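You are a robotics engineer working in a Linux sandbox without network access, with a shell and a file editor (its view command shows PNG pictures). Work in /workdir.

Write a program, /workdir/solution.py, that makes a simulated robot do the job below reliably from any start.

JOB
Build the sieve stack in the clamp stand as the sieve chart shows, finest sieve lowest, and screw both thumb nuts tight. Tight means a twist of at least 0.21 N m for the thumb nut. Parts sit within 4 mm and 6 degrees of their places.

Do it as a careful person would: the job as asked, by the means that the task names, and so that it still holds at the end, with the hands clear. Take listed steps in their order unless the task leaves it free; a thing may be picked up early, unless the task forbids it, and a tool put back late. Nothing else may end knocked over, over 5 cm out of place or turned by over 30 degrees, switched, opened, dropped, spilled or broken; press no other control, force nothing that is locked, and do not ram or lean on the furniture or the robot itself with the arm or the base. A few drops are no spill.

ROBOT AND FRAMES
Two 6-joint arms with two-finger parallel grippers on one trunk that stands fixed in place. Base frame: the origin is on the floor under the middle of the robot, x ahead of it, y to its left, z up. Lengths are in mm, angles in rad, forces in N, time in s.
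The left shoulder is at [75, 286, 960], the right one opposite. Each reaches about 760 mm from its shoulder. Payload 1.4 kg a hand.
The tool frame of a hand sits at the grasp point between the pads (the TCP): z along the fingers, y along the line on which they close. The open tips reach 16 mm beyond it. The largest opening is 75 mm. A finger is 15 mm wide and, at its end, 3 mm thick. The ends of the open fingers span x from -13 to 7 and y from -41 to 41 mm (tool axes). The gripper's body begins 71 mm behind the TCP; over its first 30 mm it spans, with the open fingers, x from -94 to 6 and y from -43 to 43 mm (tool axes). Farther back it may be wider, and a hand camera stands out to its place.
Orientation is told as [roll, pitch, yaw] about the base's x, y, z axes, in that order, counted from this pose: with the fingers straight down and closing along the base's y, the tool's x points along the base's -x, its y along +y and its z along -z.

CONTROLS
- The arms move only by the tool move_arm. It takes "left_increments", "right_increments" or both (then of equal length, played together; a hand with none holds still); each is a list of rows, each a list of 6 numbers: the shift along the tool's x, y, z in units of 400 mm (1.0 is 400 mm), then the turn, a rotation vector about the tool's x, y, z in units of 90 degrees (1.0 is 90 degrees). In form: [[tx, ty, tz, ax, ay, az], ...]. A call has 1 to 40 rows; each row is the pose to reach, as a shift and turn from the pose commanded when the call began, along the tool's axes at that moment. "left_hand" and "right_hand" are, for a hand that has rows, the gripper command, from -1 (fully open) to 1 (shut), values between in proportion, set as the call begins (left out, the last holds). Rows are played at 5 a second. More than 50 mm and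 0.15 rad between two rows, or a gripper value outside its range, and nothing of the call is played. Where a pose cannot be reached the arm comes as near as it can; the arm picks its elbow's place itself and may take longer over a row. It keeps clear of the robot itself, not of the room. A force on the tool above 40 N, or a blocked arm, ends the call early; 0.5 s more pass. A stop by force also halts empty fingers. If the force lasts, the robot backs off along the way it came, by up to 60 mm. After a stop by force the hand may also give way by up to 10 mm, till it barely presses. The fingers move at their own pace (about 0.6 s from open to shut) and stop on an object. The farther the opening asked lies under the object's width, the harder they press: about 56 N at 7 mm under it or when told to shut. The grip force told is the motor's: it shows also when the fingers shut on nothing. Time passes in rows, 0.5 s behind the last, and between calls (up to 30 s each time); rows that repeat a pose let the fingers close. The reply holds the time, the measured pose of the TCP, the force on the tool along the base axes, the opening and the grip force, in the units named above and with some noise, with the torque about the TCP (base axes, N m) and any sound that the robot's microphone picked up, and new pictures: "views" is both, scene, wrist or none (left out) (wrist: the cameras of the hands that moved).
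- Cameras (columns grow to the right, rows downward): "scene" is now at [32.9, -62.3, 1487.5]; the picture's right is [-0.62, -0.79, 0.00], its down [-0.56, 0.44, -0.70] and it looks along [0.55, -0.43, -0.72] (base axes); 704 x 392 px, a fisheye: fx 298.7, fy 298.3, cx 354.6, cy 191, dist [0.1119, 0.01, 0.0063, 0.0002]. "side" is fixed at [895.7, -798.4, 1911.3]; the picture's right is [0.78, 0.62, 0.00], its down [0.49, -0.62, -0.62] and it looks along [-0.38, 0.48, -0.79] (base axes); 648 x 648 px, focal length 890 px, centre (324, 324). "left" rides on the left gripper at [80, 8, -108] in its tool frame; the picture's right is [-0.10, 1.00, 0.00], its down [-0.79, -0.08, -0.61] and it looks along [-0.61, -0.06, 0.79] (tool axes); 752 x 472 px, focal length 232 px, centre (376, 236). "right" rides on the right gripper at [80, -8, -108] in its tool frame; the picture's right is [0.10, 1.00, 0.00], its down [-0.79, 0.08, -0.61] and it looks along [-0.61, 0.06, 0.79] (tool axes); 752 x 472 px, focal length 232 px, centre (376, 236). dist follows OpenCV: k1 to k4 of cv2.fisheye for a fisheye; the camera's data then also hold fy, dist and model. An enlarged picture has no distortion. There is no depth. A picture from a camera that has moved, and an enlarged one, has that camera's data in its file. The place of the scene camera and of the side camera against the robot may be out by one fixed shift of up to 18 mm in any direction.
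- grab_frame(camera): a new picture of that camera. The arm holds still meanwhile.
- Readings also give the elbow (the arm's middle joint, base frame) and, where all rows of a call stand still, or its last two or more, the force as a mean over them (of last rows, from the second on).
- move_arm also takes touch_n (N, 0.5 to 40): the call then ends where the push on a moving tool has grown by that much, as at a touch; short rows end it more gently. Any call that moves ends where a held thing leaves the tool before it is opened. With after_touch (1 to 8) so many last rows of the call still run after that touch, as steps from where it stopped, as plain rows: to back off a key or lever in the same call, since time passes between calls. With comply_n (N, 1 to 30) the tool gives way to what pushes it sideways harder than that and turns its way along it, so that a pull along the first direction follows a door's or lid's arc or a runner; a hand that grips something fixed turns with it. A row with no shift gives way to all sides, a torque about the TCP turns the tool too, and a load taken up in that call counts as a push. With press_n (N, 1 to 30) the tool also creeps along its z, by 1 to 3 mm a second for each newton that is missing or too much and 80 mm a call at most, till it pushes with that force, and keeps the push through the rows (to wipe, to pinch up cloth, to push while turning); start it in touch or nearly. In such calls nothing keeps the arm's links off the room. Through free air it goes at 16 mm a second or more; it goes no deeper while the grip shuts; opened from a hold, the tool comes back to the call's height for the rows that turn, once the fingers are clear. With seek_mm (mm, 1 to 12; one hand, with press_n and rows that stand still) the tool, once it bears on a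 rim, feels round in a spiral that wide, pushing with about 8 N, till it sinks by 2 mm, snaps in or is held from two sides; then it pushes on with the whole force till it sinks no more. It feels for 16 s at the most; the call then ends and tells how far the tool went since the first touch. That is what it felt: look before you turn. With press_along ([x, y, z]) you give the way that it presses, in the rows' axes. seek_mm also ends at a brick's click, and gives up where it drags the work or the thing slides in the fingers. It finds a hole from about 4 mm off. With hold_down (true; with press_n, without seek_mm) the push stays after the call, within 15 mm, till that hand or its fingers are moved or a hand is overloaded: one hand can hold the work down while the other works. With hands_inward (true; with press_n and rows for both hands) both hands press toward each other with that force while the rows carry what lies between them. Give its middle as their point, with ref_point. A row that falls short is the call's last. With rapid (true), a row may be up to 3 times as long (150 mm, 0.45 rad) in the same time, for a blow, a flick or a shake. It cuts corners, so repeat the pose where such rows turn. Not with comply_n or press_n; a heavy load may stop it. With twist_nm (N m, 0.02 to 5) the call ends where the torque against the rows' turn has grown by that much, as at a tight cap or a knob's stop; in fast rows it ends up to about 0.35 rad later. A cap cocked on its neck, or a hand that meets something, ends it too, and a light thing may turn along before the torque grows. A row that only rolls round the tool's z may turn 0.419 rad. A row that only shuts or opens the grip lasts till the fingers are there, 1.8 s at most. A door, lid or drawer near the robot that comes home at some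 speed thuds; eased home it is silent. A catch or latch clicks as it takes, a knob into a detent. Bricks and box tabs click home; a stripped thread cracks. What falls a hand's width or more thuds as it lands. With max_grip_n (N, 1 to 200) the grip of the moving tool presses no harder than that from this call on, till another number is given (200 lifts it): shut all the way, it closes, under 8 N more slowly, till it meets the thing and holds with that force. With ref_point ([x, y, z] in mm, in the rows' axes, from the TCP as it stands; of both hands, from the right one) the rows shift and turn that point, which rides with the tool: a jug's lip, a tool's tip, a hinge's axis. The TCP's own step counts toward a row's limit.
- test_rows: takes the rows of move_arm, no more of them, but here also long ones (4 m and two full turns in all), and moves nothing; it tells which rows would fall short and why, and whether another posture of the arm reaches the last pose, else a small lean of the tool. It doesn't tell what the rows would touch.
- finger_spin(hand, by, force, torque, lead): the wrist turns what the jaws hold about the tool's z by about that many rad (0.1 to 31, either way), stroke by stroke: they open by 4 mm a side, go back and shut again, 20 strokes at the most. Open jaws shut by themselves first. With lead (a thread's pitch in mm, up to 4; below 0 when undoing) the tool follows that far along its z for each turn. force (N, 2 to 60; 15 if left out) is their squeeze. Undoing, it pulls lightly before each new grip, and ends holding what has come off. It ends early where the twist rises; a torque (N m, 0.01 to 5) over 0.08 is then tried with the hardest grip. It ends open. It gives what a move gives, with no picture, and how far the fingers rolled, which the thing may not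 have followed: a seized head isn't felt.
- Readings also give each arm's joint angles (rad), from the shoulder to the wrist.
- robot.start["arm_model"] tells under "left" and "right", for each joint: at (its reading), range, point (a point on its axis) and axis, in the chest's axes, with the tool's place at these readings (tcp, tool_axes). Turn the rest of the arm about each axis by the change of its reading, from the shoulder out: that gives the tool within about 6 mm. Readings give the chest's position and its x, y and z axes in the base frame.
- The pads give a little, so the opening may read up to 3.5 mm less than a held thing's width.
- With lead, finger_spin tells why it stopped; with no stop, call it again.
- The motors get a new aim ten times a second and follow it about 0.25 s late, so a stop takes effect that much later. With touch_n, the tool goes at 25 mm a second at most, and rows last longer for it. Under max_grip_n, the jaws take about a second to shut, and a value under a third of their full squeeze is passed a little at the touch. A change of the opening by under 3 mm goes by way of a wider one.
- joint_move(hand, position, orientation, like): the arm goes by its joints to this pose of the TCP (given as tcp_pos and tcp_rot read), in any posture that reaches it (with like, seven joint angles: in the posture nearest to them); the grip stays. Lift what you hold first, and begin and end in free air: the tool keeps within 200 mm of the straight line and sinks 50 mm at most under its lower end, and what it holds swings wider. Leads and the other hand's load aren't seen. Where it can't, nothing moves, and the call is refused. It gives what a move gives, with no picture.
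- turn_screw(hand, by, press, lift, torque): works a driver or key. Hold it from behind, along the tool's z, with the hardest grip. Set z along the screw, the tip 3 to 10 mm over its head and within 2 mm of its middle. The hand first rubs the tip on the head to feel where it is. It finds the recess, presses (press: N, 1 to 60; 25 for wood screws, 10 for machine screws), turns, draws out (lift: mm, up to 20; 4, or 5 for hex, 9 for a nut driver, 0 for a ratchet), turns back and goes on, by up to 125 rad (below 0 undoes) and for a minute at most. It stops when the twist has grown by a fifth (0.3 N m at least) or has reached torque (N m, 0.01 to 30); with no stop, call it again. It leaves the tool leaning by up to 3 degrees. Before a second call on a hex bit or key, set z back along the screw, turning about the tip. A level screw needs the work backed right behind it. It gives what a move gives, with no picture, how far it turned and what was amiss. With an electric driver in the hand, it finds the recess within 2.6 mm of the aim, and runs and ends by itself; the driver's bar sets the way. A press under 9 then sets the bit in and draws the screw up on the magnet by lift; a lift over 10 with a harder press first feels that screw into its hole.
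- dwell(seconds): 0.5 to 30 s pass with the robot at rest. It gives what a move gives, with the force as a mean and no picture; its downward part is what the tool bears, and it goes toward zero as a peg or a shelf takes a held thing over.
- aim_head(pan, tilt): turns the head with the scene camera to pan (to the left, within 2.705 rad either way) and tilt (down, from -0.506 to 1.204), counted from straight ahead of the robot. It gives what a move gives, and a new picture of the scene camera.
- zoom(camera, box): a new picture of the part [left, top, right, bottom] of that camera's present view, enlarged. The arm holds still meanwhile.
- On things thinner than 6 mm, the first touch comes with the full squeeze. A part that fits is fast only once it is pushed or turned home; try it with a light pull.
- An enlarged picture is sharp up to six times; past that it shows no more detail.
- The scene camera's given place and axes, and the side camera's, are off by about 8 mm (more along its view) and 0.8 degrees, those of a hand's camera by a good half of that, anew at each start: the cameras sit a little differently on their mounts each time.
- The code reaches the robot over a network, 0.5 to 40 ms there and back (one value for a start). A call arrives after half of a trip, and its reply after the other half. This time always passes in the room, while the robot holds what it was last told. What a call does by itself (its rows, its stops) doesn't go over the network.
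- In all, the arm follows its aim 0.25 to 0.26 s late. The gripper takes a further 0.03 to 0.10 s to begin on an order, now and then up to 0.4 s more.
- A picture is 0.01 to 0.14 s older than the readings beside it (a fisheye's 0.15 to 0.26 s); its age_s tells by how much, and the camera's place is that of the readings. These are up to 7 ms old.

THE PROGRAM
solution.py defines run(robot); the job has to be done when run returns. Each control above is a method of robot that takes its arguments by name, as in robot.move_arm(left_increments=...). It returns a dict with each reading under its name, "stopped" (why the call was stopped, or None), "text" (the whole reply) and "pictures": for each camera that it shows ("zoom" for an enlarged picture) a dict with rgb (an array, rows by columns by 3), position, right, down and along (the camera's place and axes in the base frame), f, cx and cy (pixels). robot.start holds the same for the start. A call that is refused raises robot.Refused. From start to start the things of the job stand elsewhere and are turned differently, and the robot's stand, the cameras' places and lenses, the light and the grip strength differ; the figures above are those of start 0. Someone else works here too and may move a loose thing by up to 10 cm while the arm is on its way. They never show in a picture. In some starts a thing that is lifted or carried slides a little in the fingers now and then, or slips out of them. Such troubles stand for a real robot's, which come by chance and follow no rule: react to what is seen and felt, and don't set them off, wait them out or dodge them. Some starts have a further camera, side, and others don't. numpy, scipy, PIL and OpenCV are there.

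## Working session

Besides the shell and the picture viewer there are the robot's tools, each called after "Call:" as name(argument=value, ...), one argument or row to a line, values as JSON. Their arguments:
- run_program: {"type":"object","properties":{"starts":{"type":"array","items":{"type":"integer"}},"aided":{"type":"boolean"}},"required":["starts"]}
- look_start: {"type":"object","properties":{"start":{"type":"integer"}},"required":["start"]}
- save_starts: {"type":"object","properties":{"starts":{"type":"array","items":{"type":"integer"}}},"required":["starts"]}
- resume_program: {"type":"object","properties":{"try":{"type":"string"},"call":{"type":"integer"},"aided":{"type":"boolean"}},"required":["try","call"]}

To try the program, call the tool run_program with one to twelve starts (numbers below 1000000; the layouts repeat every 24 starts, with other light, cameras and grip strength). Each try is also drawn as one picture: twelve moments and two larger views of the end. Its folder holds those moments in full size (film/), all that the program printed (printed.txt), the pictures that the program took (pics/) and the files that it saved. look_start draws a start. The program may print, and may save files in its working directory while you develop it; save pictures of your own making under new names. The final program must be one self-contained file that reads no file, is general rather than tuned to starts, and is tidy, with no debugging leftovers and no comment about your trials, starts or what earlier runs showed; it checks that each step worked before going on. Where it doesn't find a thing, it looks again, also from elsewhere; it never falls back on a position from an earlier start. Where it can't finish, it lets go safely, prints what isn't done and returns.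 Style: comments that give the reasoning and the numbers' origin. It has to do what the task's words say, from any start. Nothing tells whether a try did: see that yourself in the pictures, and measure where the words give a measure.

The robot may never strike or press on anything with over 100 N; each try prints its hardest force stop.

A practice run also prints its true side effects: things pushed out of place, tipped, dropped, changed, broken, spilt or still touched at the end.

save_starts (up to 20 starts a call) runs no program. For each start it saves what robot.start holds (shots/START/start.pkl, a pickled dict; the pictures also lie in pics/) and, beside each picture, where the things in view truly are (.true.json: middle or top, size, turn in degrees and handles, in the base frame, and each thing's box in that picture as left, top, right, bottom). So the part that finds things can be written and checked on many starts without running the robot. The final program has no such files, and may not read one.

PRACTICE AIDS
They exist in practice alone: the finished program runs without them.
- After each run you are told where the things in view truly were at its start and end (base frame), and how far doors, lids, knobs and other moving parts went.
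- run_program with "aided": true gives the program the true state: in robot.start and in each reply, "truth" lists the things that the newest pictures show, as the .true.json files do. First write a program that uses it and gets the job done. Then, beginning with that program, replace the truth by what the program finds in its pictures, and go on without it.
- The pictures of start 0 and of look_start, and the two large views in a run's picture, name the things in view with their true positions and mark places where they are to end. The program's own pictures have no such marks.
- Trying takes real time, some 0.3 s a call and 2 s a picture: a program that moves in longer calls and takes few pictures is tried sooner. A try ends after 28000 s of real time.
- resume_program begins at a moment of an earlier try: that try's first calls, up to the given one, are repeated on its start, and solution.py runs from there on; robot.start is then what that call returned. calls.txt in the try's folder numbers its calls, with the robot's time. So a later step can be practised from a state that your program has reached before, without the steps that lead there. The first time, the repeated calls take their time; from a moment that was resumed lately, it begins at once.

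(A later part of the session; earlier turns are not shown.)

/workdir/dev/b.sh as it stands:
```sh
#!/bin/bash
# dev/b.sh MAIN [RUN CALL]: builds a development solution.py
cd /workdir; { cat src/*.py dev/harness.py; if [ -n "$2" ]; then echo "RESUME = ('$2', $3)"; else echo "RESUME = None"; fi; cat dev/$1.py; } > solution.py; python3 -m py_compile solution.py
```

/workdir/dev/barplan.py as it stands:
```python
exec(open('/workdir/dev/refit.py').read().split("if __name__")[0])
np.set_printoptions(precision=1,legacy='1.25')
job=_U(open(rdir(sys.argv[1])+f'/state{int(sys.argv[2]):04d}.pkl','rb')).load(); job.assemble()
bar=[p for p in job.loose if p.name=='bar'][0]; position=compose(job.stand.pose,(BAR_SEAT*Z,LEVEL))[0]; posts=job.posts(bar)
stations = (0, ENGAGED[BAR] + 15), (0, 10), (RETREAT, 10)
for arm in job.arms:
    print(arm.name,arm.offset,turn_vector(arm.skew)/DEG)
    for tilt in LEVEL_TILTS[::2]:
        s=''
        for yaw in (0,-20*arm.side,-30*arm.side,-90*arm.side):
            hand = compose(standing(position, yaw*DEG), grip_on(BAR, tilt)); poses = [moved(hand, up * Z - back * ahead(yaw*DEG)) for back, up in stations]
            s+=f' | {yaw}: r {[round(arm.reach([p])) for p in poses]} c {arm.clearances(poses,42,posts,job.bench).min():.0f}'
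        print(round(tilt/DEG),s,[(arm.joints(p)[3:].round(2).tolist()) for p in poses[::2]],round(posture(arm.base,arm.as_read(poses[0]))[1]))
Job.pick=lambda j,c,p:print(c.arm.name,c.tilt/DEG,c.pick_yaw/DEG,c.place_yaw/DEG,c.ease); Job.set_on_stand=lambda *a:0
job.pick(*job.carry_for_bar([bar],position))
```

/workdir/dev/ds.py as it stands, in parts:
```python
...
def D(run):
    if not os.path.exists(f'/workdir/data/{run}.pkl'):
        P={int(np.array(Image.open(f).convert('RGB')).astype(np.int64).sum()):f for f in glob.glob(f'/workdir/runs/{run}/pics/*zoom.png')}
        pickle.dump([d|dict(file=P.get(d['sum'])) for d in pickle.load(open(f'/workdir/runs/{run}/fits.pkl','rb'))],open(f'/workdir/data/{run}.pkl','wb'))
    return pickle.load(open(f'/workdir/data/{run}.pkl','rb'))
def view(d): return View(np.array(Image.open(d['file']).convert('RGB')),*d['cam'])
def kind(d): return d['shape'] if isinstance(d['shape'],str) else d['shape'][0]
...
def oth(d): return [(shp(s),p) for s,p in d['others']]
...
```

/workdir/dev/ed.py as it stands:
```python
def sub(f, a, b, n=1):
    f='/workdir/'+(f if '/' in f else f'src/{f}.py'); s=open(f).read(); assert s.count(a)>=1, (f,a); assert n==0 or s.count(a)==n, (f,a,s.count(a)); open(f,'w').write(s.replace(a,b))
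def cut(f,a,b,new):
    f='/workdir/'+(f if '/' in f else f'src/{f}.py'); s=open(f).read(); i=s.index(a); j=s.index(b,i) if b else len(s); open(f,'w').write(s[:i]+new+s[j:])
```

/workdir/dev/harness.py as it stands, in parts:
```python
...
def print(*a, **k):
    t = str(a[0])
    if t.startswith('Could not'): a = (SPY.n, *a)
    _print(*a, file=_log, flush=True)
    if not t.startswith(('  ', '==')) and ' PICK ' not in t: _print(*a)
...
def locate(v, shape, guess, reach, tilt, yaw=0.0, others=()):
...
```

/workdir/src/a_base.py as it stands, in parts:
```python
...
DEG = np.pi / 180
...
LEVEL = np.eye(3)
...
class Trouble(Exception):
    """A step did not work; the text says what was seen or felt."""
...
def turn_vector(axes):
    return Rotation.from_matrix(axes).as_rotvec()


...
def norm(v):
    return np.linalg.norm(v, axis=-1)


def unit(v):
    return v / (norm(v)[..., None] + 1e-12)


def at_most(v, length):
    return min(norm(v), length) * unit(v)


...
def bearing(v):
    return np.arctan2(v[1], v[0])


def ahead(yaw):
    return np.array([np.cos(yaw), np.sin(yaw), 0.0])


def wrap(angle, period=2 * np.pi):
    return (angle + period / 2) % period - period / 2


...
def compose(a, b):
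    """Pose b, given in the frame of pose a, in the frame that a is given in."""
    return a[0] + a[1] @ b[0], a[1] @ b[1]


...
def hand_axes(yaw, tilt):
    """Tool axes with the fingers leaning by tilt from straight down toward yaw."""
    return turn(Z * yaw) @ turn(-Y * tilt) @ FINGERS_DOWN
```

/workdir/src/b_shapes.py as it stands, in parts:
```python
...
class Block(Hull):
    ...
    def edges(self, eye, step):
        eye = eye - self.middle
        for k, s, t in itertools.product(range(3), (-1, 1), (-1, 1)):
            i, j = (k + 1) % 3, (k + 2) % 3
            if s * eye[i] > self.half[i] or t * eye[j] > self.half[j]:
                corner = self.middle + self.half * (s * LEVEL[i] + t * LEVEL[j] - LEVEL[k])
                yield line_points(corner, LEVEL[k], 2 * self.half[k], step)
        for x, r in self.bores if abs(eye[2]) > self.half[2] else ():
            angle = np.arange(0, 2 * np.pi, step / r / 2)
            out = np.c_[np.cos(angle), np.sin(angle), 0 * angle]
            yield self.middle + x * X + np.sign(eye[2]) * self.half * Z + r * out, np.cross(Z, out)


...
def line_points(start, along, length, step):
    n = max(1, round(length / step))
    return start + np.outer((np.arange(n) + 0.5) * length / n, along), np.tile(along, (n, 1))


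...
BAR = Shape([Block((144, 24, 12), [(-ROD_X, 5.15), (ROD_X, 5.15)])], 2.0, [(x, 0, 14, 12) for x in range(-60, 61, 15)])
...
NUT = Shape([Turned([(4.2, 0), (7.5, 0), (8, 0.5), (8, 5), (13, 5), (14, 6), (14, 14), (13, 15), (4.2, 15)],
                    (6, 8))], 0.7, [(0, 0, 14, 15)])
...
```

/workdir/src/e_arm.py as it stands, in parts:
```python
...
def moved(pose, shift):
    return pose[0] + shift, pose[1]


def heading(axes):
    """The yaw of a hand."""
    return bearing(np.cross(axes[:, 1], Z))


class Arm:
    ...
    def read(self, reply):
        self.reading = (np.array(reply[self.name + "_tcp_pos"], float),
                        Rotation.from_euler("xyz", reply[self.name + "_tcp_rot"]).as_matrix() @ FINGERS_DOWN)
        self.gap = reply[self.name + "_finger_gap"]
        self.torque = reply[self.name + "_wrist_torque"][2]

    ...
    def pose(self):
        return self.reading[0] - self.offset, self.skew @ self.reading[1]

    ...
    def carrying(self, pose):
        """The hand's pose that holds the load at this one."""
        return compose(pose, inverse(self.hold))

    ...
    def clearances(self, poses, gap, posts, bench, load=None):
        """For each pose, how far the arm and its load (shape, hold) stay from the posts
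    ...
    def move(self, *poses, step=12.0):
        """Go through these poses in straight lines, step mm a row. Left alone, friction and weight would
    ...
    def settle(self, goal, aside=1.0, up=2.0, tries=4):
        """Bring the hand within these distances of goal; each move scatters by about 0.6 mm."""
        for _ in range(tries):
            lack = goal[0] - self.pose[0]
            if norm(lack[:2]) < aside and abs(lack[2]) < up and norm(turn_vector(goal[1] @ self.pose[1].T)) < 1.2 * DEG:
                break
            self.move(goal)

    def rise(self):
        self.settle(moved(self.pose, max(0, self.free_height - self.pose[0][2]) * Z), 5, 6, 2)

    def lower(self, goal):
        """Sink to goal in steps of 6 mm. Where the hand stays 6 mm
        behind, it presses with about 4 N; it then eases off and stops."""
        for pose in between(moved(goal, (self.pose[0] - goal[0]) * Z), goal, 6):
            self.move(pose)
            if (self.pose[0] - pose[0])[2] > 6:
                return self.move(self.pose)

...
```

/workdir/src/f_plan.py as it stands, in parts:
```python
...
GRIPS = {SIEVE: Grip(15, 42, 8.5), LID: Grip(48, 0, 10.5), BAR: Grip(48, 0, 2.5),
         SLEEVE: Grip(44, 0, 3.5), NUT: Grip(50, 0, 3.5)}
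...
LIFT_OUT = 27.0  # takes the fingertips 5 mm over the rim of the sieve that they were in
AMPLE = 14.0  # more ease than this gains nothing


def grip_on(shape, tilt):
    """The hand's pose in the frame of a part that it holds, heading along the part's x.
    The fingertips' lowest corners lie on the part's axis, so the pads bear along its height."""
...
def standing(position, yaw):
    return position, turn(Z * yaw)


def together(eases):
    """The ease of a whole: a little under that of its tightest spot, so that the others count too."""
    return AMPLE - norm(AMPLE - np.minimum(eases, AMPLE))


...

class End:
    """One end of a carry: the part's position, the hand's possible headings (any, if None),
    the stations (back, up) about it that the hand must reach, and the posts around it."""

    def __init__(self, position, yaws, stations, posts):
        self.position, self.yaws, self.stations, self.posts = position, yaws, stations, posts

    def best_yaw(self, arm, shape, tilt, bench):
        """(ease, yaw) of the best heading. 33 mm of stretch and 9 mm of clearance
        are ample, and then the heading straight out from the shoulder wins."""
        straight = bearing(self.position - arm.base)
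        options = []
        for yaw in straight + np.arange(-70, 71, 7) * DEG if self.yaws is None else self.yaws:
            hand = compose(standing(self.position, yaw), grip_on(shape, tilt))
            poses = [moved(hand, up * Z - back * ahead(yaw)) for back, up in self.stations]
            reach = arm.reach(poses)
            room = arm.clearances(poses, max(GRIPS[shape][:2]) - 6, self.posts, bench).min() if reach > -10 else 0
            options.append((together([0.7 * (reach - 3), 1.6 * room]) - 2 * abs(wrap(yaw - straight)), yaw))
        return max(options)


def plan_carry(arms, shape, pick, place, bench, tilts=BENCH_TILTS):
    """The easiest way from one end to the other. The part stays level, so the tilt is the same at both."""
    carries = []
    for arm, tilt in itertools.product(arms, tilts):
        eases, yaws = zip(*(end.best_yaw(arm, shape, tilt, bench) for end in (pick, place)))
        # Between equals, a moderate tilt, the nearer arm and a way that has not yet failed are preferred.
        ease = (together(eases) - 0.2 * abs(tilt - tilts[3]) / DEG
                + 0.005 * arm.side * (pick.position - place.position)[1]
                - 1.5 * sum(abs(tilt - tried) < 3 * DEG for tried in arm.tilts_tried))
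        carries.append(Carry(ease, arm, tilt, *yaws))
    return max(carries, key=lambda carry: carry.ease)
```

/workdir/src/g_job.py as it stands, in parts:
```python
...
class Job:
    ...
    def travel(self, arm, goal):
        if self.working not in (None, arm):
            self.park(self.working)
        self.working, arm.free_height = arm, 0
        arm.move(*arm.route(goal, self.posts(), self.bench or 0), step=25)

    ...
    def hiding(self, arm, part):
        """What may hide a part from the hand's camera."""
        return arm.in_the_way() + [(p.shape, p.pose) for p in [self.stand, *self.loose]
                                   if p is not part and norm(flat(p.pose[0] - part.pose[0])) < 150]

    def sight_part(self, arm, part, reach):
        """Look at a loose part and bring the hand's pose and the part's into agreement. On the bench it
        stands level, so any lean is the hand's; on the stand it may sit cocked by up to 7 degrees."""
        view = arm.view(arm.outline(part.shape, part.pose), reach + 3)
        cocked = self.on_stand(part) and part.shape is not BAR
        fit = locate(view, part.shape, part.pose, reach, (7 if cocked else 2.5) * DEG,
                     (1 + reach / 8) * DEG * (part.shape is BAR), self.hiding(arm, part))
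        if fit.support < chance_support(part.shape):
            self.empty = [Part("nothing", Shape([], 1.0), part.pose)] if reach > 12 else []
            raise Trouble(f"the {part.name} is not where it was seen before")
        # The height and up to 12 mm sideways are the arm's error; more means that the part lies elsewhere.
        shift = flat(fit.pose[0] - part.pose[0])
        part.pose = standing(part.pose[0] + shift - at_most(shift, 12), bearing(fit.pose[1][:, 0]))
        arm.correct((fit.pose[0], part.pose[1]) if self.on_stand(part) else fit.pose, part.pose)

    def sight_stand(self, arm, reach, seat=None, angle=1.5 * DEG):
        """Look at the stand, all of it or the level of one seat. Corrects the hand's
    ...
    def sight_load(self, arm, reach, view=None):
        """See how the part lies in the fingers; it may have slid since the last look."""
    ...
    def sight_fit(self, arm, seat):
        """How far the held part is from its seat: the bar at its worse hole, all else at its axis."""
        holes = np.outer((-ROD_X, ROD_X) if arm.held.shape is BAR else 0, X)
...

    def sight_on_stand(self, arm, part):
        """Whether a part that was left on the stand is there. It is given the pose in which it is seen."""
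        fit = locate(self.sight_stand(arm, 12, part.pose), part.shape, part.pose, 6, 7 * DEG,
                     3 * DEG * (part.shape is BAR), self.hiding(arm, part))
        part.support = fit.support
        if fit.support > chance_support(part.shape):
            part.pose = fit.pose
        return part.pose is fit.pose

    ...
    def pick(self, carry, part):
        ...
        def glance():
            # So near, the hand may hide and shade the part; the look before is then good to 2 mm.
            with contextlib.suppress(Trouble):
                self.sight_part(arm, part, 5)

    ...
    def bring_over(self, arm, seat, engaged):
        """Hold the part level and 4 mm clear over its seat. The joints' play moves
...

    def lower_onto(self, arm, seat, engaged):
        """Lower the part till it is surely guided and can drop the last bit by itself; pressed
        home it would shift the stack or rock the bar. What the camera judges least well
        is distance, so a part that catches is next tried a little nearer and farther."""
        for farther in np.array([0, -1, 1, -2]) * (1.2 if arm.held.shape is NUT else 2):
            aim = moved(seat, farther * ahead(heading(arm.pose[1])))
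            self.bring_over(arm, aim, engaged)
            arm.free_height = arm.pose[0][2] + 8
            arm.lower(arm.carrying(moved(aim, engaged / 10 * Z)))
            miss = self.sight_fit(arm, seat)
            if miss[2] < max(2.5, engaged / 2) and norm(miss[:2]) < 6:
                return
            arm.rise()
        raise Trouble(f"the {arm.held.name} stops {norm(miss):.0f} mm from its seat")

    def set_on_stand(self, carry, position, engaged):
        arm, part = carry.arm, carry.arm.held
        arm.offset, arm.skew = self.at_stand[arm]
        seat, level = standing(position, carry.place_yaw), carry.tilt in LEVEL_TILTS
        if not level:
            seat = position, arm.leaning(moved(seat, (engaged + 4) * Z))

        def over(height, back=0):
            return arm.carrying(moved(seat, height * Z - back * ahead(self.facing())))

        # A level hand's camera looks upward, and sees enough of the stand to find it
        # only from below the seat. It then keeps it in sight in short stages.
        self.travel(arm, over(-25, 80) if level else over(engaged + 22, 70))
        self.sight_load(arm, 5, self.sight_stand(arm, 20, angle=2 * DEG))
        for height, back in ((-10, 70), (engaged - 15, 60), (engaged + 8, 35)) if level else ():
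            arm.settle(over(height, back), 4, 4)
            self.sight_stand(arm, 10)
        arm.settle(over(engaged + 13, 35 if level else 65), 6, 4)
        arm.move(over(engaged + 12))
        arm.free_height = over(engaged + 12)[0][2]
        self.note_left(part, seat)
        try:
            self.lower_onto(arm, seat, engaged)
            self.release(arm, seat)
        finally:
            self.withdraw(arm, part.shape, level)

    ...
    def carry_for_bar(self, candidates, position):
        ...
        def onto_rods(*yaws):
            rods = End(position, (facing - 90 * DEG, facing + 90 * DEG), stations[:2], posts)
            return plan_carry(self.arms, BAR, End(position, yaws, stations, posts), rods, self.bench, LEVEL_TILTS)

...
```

View /tmp/s.png

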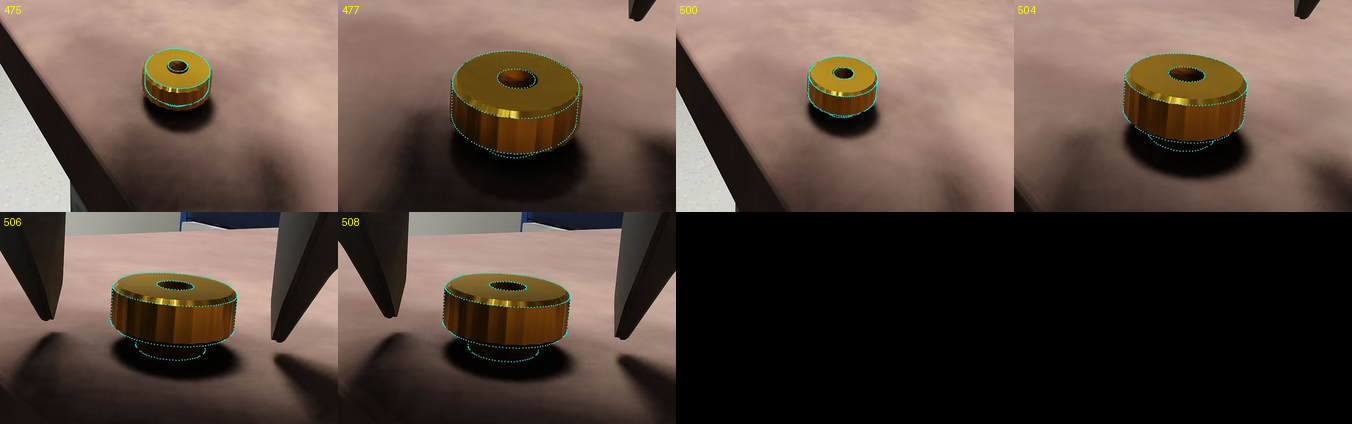

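```bash
cd /workdir && export OMP_NUM_THREADS=1 OPENBLAS_NUM_THREADS=1; cat > /tmp/e.py <<'E'
exec(open('/workdir/dev/ed.py').read())
sub('b_shapes','''                corner = self.middle + self.half * (s * LEVEL[i] + t * LEVEL[j] - LEVEL[k])
                yield line_points(corner, LEVEL[k], 2 * self.half[k], step)
        for x, r in self.bores if abs(eye[2]) > self.half[2] else ():
            angle = np.arange(0, 2 * np.pi, step / r / 2)
            out = np.c_[np.cos(angle), np.sin(angle), 0 * angle]
            yield self.middle + x * X + np.sign(eye[2]) * self.half * Z + r * out, np.cross(Z, out)
''','''                centre = self.half * (s * LEVEL[i] + t * LEVEL[j])
                # Seen end on, a long edge is short in the picture and must not outvote the others.
                shown = max(norm(np.cross(unit(eye - centre), LEVEL[k])), 0.2)
                yield line_points(self.middle + centre - self.half * LEVEL[k], LEVEL[k], 2 * self.half[k],
                                  0.6 * step / shown)
        for x, r in self.bores if abs(eye[2]) > self.half[2] else ():
            centre = x * X + np.sign(eye[2]) * self.half * Z
            angle = np.arange(0, 2 * np.pi, 0.3 * step / r / abs(unit(eye - centre)[2]))
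            out = np.c_[np.cos(angle), np.sin(angle), 0 * angle]
            yield self.middle + centre + r * out, np.cross(Z, out)
''')
E
python3 /tmp/e.py; cat > /tmp/t.py <<'E'
exec(open('/workdir/dev/ds.py').read())
np.set_printoptions(precision=1,suppress=True,legacy='1.25')
dd=[];ss=[]
for run in sys.argv[1:]:
    for d in D(run):
        if kind(d)!='BAR' or not d['file']: continue
        f=locate(view(d),BAR,d['guess'],d['reach'],d['tilt'],d['yaw'],oth(d))
        e=f.pose[0]-d['pose'][0]; a=turn_vector(f.pose[1]@d['pose'][1].T)/DEG; dd.append(norm(e)); ss.append(f.support-d['support'])
        if norm(e)>1.2 or norm(a)>1 or (f.support<.5)!=(d['support']<.5): print(run[-3:],d['n'],d['reach'],f"{d['support']:.2f}->{f.support:.2f}",e,a)
print(len(dd),np.percentile(dd,[50,90]),np.percentile(ss,[10,50,90]).round(2).tolist())
E
python3 /tmp/t.py 039_start132 039_start135 039_start138 & python3 /tmp/t.py 039_start127 039_start134 039_start142 038_start108 > /tmp/o2; wait; cat /tmp/o2
```

```text
132 270 5 0.57->0.87 [-4.  -0.5 -1.1] [ 0.6  1.1 -2.4]
132 275 5 0.90->0.73 [ 0.7 -1.3 -0.1] [ 0.1 -0.1  0.1]
132 279 6 0.55->0.48 [-0.2  0.3  0.3] [-0.3 -0.  -0.1]
132 333 6 0.67->0.68 [-1.1  0.6 -0. ] [ 0.1  0.1 -0.4]
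132 350 5 0.75->0.66 [-0.  0. -1.] [0.5 0.9 0. ]
132 365 3 0.72->0.68 [ 0.2 -0.7 -0.8] [1.3 0.3 0.3]
135 421 5 0.74->0.57 [ 0.  -1.4  0.2] [-0.1 -0.1  0.1]
135 483 6 0.19->0.26 [-0.5 -3.5 -0.5] [0.  0.1 0. ]
135 487 25 0.69->0.60 [-0.4  2.7 -0.5] [ 2.1 -0.6 -0.5]
135 532 8 0.61->0.62 [-3.3 -4.6 -0.4] [-0.6 -0.4 -0.5]
138 416 5 0.63->0.64 [-1.1  0.1  0.2] [ 1.1 -0.1  0.1]
138 420 6 0.63->0.62 [-1.4 -0.1  0.4] [0.8 0.2 0.1]
138 444 5 0.65->0.63 [ 0.1 -0.5 -2.5] [ 0.2  2.5 -0.5]
138 447 5 0.61->0.61 [-0.3 -0.4 -2.2] [ 0.8  2.  -0.3]
118 [0.2 1.1] [-0.06, -0.01, 0.06]
127 275 7 0.63->0.63 [-0.2  1.2 -0.9] [ 1.3  0.4 -0.1]
127 306 8 0.69->0.70 [-0.7 -0.4 -1.1] [ 0.2  0.7 -0.5]
127 308 7 0.63->0.56 [-1.2  0.3  0.4] [ 0.3 -1.   0.1]
134 284 5 0.70->0.72 [-0.1 -1.1 -0.5] [-1.1  0.2  0.1]
134 318 5 0.70->0.55 [-0.1  0.1 -0.6] [-0.9  0.9  0.1]
134 356 6 0.71->0.76 [ 1.7 -2.4 -0.2] [ 0.  -1.2 -0.6]
108 294 5 0.71->0.79 [-0.7 -0.4 -0.1] [0.8 0.7 0.1]
108 515 6 0.30->0.28 [-0.1 -0.1  0.6] [-1.9 -0.  -0.1]
108 548 6 0.29->0.33 [-0.2  0.8  1.7] [-0.5 -0.3 -0.3]
108 559 6 0.64->0.59 [0.2 1.7 0. ] [ 0.2  0.  -1.4]
108 595 8 0.10->0.09 [ 2.5 -1.7 -2.3] [-0.  -0.4 -0.1]
108 612 6 0.25->0.34 [ 2.1  1.6 -1.5] [-1.3 -2.3  1.4]
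108 623 6 0.27->0.30 [-0.  -2.   0.1] [-1.6 -1.4  1.3]
108 640 6 0.33->0.34 [0.8 5.5 0.2] [-0.2 -0.1 -1. ]
108 651 6 0.63->0.58 [-0.2 -1.3 -0. ] [-0.1  0.   1.1]
108 655 8 0.14->0.12 [ 0.6 -3.7 -4.6] [-0.5  0.9  0.9]
129 [0.2 1.2] [-0.05, -0.02, 0.04]
```

```bash
cd /workdir && export OMP_NUM_THREADS=1 OPENBLAS_NUM_THREADS=1; cp src_old7/b_shapes.py src/; cat > /tmp/e.py <<'E'
exec(open('/workdir/dev/ed.py').read())
sub('g_job','''        fit = locate(self.sight_stand(arm, 12, part.pose), part.shape, part.pose, 6, 7 * DEG,
                     3 * DEG * (part.shape is BAR), self.hiding(arm, part))
''','''        tilt, yaw = (3 * DEG, 3 * DEG) if part.shape is BAR else (7 * DEG, 0)
        fit = locate(self.sight_stand(arm, 12, part.pose), part.shape, part.pose, 6, tilt, yaw, self.hiding(arm, part))
''')
sub('g_job','''    def sight_part(self, arm, part, reach):''','''    def sight_part(self, arm, part, reach, find=locate_widening):''')
sub('g_job','''        fit = locate(view, part.shape, part.pose, reach, (7 if cocked else 2.5) * DEG,
                     (1 + reach / 8) * DEG * (part.shape is BAR), self.hiding(arm, part))''','''        fit = find(view, part.shape, part.pose, reach, (7 if cocked else 2.5) * DEG,
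                   (1 + reach / 8) * DEG * (part.shape is BAR), self.hiding(arm, part))''')
sub('g_job','''self.sight_part(arm, part, 5)''','''self.sight_part(arm, part, 5, locate)''')
cut('g_job','''    def lower_onto(''','''    def set_on_stand(''','''    def lower_onto(self, arm, seat, engaged):
        """Lower the part till it is surely guided and can drop the last bit by itself; pressed
        home it would shift the stack or rock the bar. What the camera judges least well is
        distance: a round part looks a mm too near, and one that catches is tried nearer and farther."""
        shape = arm.held.shape
        for farther in np.array([0, -1, 1, -2]) * (1.2 if shape is NUT else 1.7) - (shape is not BAR):
            aim = moved(seat, farther * ahead(heading(arm.pose[1])))
            self.bring_over(arm, aim, engaged)
            arm.free_height = arm.pose[0][2] + 8
            arm.lower(arm.carrying(moved(aim, engaged / 10 * Z)))
            miss = self.sight_fit(arm, aim)
            if not self.fitted and miss[2] > 2:
                # Unlike a sieve, the stand's ring does not shift to meet the pan, which is slid in on its chamfer.
                arm.move(arm.carrying(moved(aim, -at_most(miss, 5))))
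                arm.move(arm.pose)
                miss = self.sight_fit(arm, aim)
            if miss[2] < max(2.5, 0.55 * engaged) and norm(miss[:2]) < 6:
                return
            arm.rise()
        raise Trouble(f"the {arm.held.name} stops {norm(miss):.0f} mm from its seat")

''')
cut('g_job','''        # A level hand's camera looks upward, and sees''','''        arm.move(over(engaged + 12))''','''        (back, height), *stages = LEVEL_WAY if level else [(70, engaged + 22)]
        self.travel(arm, over(height, back))
        self.sight_load(arm, 5, self.sight_stand(arm, 20, angle=2 * DEG))
        for back, height in stages:
            arm.settle(over(height, back), 4, 4)
            self.sight_stand(arm, 10)
        arm.settle(over(engaged + 13, back), 6, 4)
''')
sub('f_plan','''AMPLE = 14.0  # more ease than this gains nothing
''','''AMPLE = 14.0  # more ease than this gains nothing
# A level hand's camera looks upward, and sees enough of the stand to find it only from
# below the bar's seat. It then keeps it in sight in these short stages (back, up).
LEVEL_WAY = (80, -25), (70, -10), (60, 27), (35, 50)
''')
cut('f_plan','''class End:''','''def plan_carry''','''class End:
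    """One end of a carry: the part's position, the hand's possible headings (any, if None), the stations (back, up)
    about it that the hand must reach, the posts around it, and the way in, where that is not the hand's heading."""

    def __init__(self, position, yaws, stations, posts, way_in=None):
        self.position, self.yaws, self.stations, self.posts, self.way_in = position, yaws, stations, posts, way_in

    def best_yaw(self, arm, shape, tilt, bench):
        """(ease, yaw) of the best heading. 33 mm of stretch and 9 mm of clearance
        are ample, and then the heading straight out from the shoulder wins."""
        straight = bearing(self.position - arm.base)
        options = []
        for yaw in straight + np.arange(-70, 71, 7) * DEG if self.yaws is None else self.yaws:
            hand = compose(standing(self.position, yaw), grip_on(shape, tilt))
            way_in = ahead(yaw if self.way_in is None else self.way_in)
            poses = [moved(hand, up * Z - back * way_in) for back, up in self.stations]
            if self.way_in is not None:
                # Turned sideways, the hand tilts some degrees otherwise than now, and each costs 5 mm of stretch.
                poses.append((poses[0][0], hand_axes(yaw, tilt - 3 * DEG)))
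            reach = arm.reach(poses)
            room = arm.clearances(poses, max(GRIPS[shape][:2]) - 6, self.posts, bench).min() if reach > -10 else 0
            options.append((together([0.7 * (reach - 3), 1.6 * room]) - 2 * abs(wrap(yaw - straight)), yaw))
        return max(options)


''')
sub('g_job','''            rods = End(position, (facing - 90 * DEG, facing + 90 * DEG), stations[:2], posts)''','''            rods = End(position, (facing - 90 * DEG, facing + 90 * DEG), stations[:2] + LEVEL_WAY[:1], posts, facing)''')
E
python3 /tmp/e.py; for r in "039_start132 263" "039_start135 414" "039_start138 375" "039_start142 292" "039_start134 276" "039_start127 268" "038_start108 275" "038_start85 295" "037_start84 526"; do echo $r; python3 dev/barplan.py $r | tail -2; done
```

```text
039_start132 263
left 50.0 302.511814850441 -19.79440132394177 4.731776572514957
right 90.0 -19.79440132394177 90.20559867605823 9.233275528633522
039_start135 414
right 50.0 84.79002536590485 30.395446028720414 10.177455375217473
right 86.0 30.395446028720414 90.39544602872041 10.743569870390395
039_start138 375
right 40.0 356.2511612498092 0.04626597355472146 13.373255450530333
left 86.0 0.04626597355472146 -89.95373402644528 10.954988868055898
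039_start142 292
right 38.0 95.80221605175504 -0.6916719288699259 11.387875081365634
left 92.0 -0.6916719288699259 -90.69167192886992 8.528782796390127
039_start134 276
right 38.0 88.7439000024139 -18.71573984475354 11.546744764358577
left 82.0 -18.71573984475354 -88.71573984475354 12.207503561790697
039_start127 268
left 42.0 274.1748614754429 -9.999732757774414 11.106687611966134
right 86.0 -9.999732757774414 90.00026724222559 10.720940278844314
038_start108 275
left 52.0 301.99123846822766 -19.979630305636533 3.89680416412816
right 90.0 -19.979630305636533 90.02036969436347 9.223545792230619
038_start85 295
right 38.0 86.69750942134822 -10.240686180084126 11.94943563668218
left 82.0 -10.240686180084126 -90.24068618008413 12.004006664520253
037_start84 526
left 50.0 302.03001718370024 -20.179863818205764 8.569257180684472
right 88.0 -20.179863818205764 89.82013618179424 9.201040358972168
```

```bash
cd /workdir && export OMP_NUM_THREADS=1 OPENBLAS_NUM_THREADS=1
(python3 dev/mock.py 1 12 0 | tail -4) & (python3 dev/mock.py 2 22 3 | tail -4); wait; dev/b.sh m0
```

```text
22 [ 565. -140.] r38 r38 r38 r46 r38 r38 r38 r38 r38 l92 r40 r48 r40 r48 r~127 r~112 r~127 | 528 calls 30s {}
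3 [465.  60.] l44 l42 r38 l38 l38 r38 l38 r38 r38 r82 r38 l40 r38 r46 r~127 l~127 r~132 | 528 calls 39s {}
12 [615.  10.] l46 l48<18 r52<20 l52<19 l52<19 2 m:r52/10/16:5<14 4 m:l52/-10/-20:5<14 r38 lid:l52/-21/-24:3<15 bar:l52/-58/-30:-1<16 bar:l92/-30/-90:0 sle:r52/26/26:-2<17 sle:l52/-19/-22:0<17 nut:r52/-1/26:-1<16 r38 nut:l52/-21/-22:0<16 r~92 l~97 r~97 | 654 calls 104s {}
0 [ 565. -140.] r38 r38 r38 r42 r38 r38 r38 r38 r38 bar:l92/-10/-90:4 r38 r46 r38 r46 r~127 r~112 r~127 | 543 calls 32s {}
```

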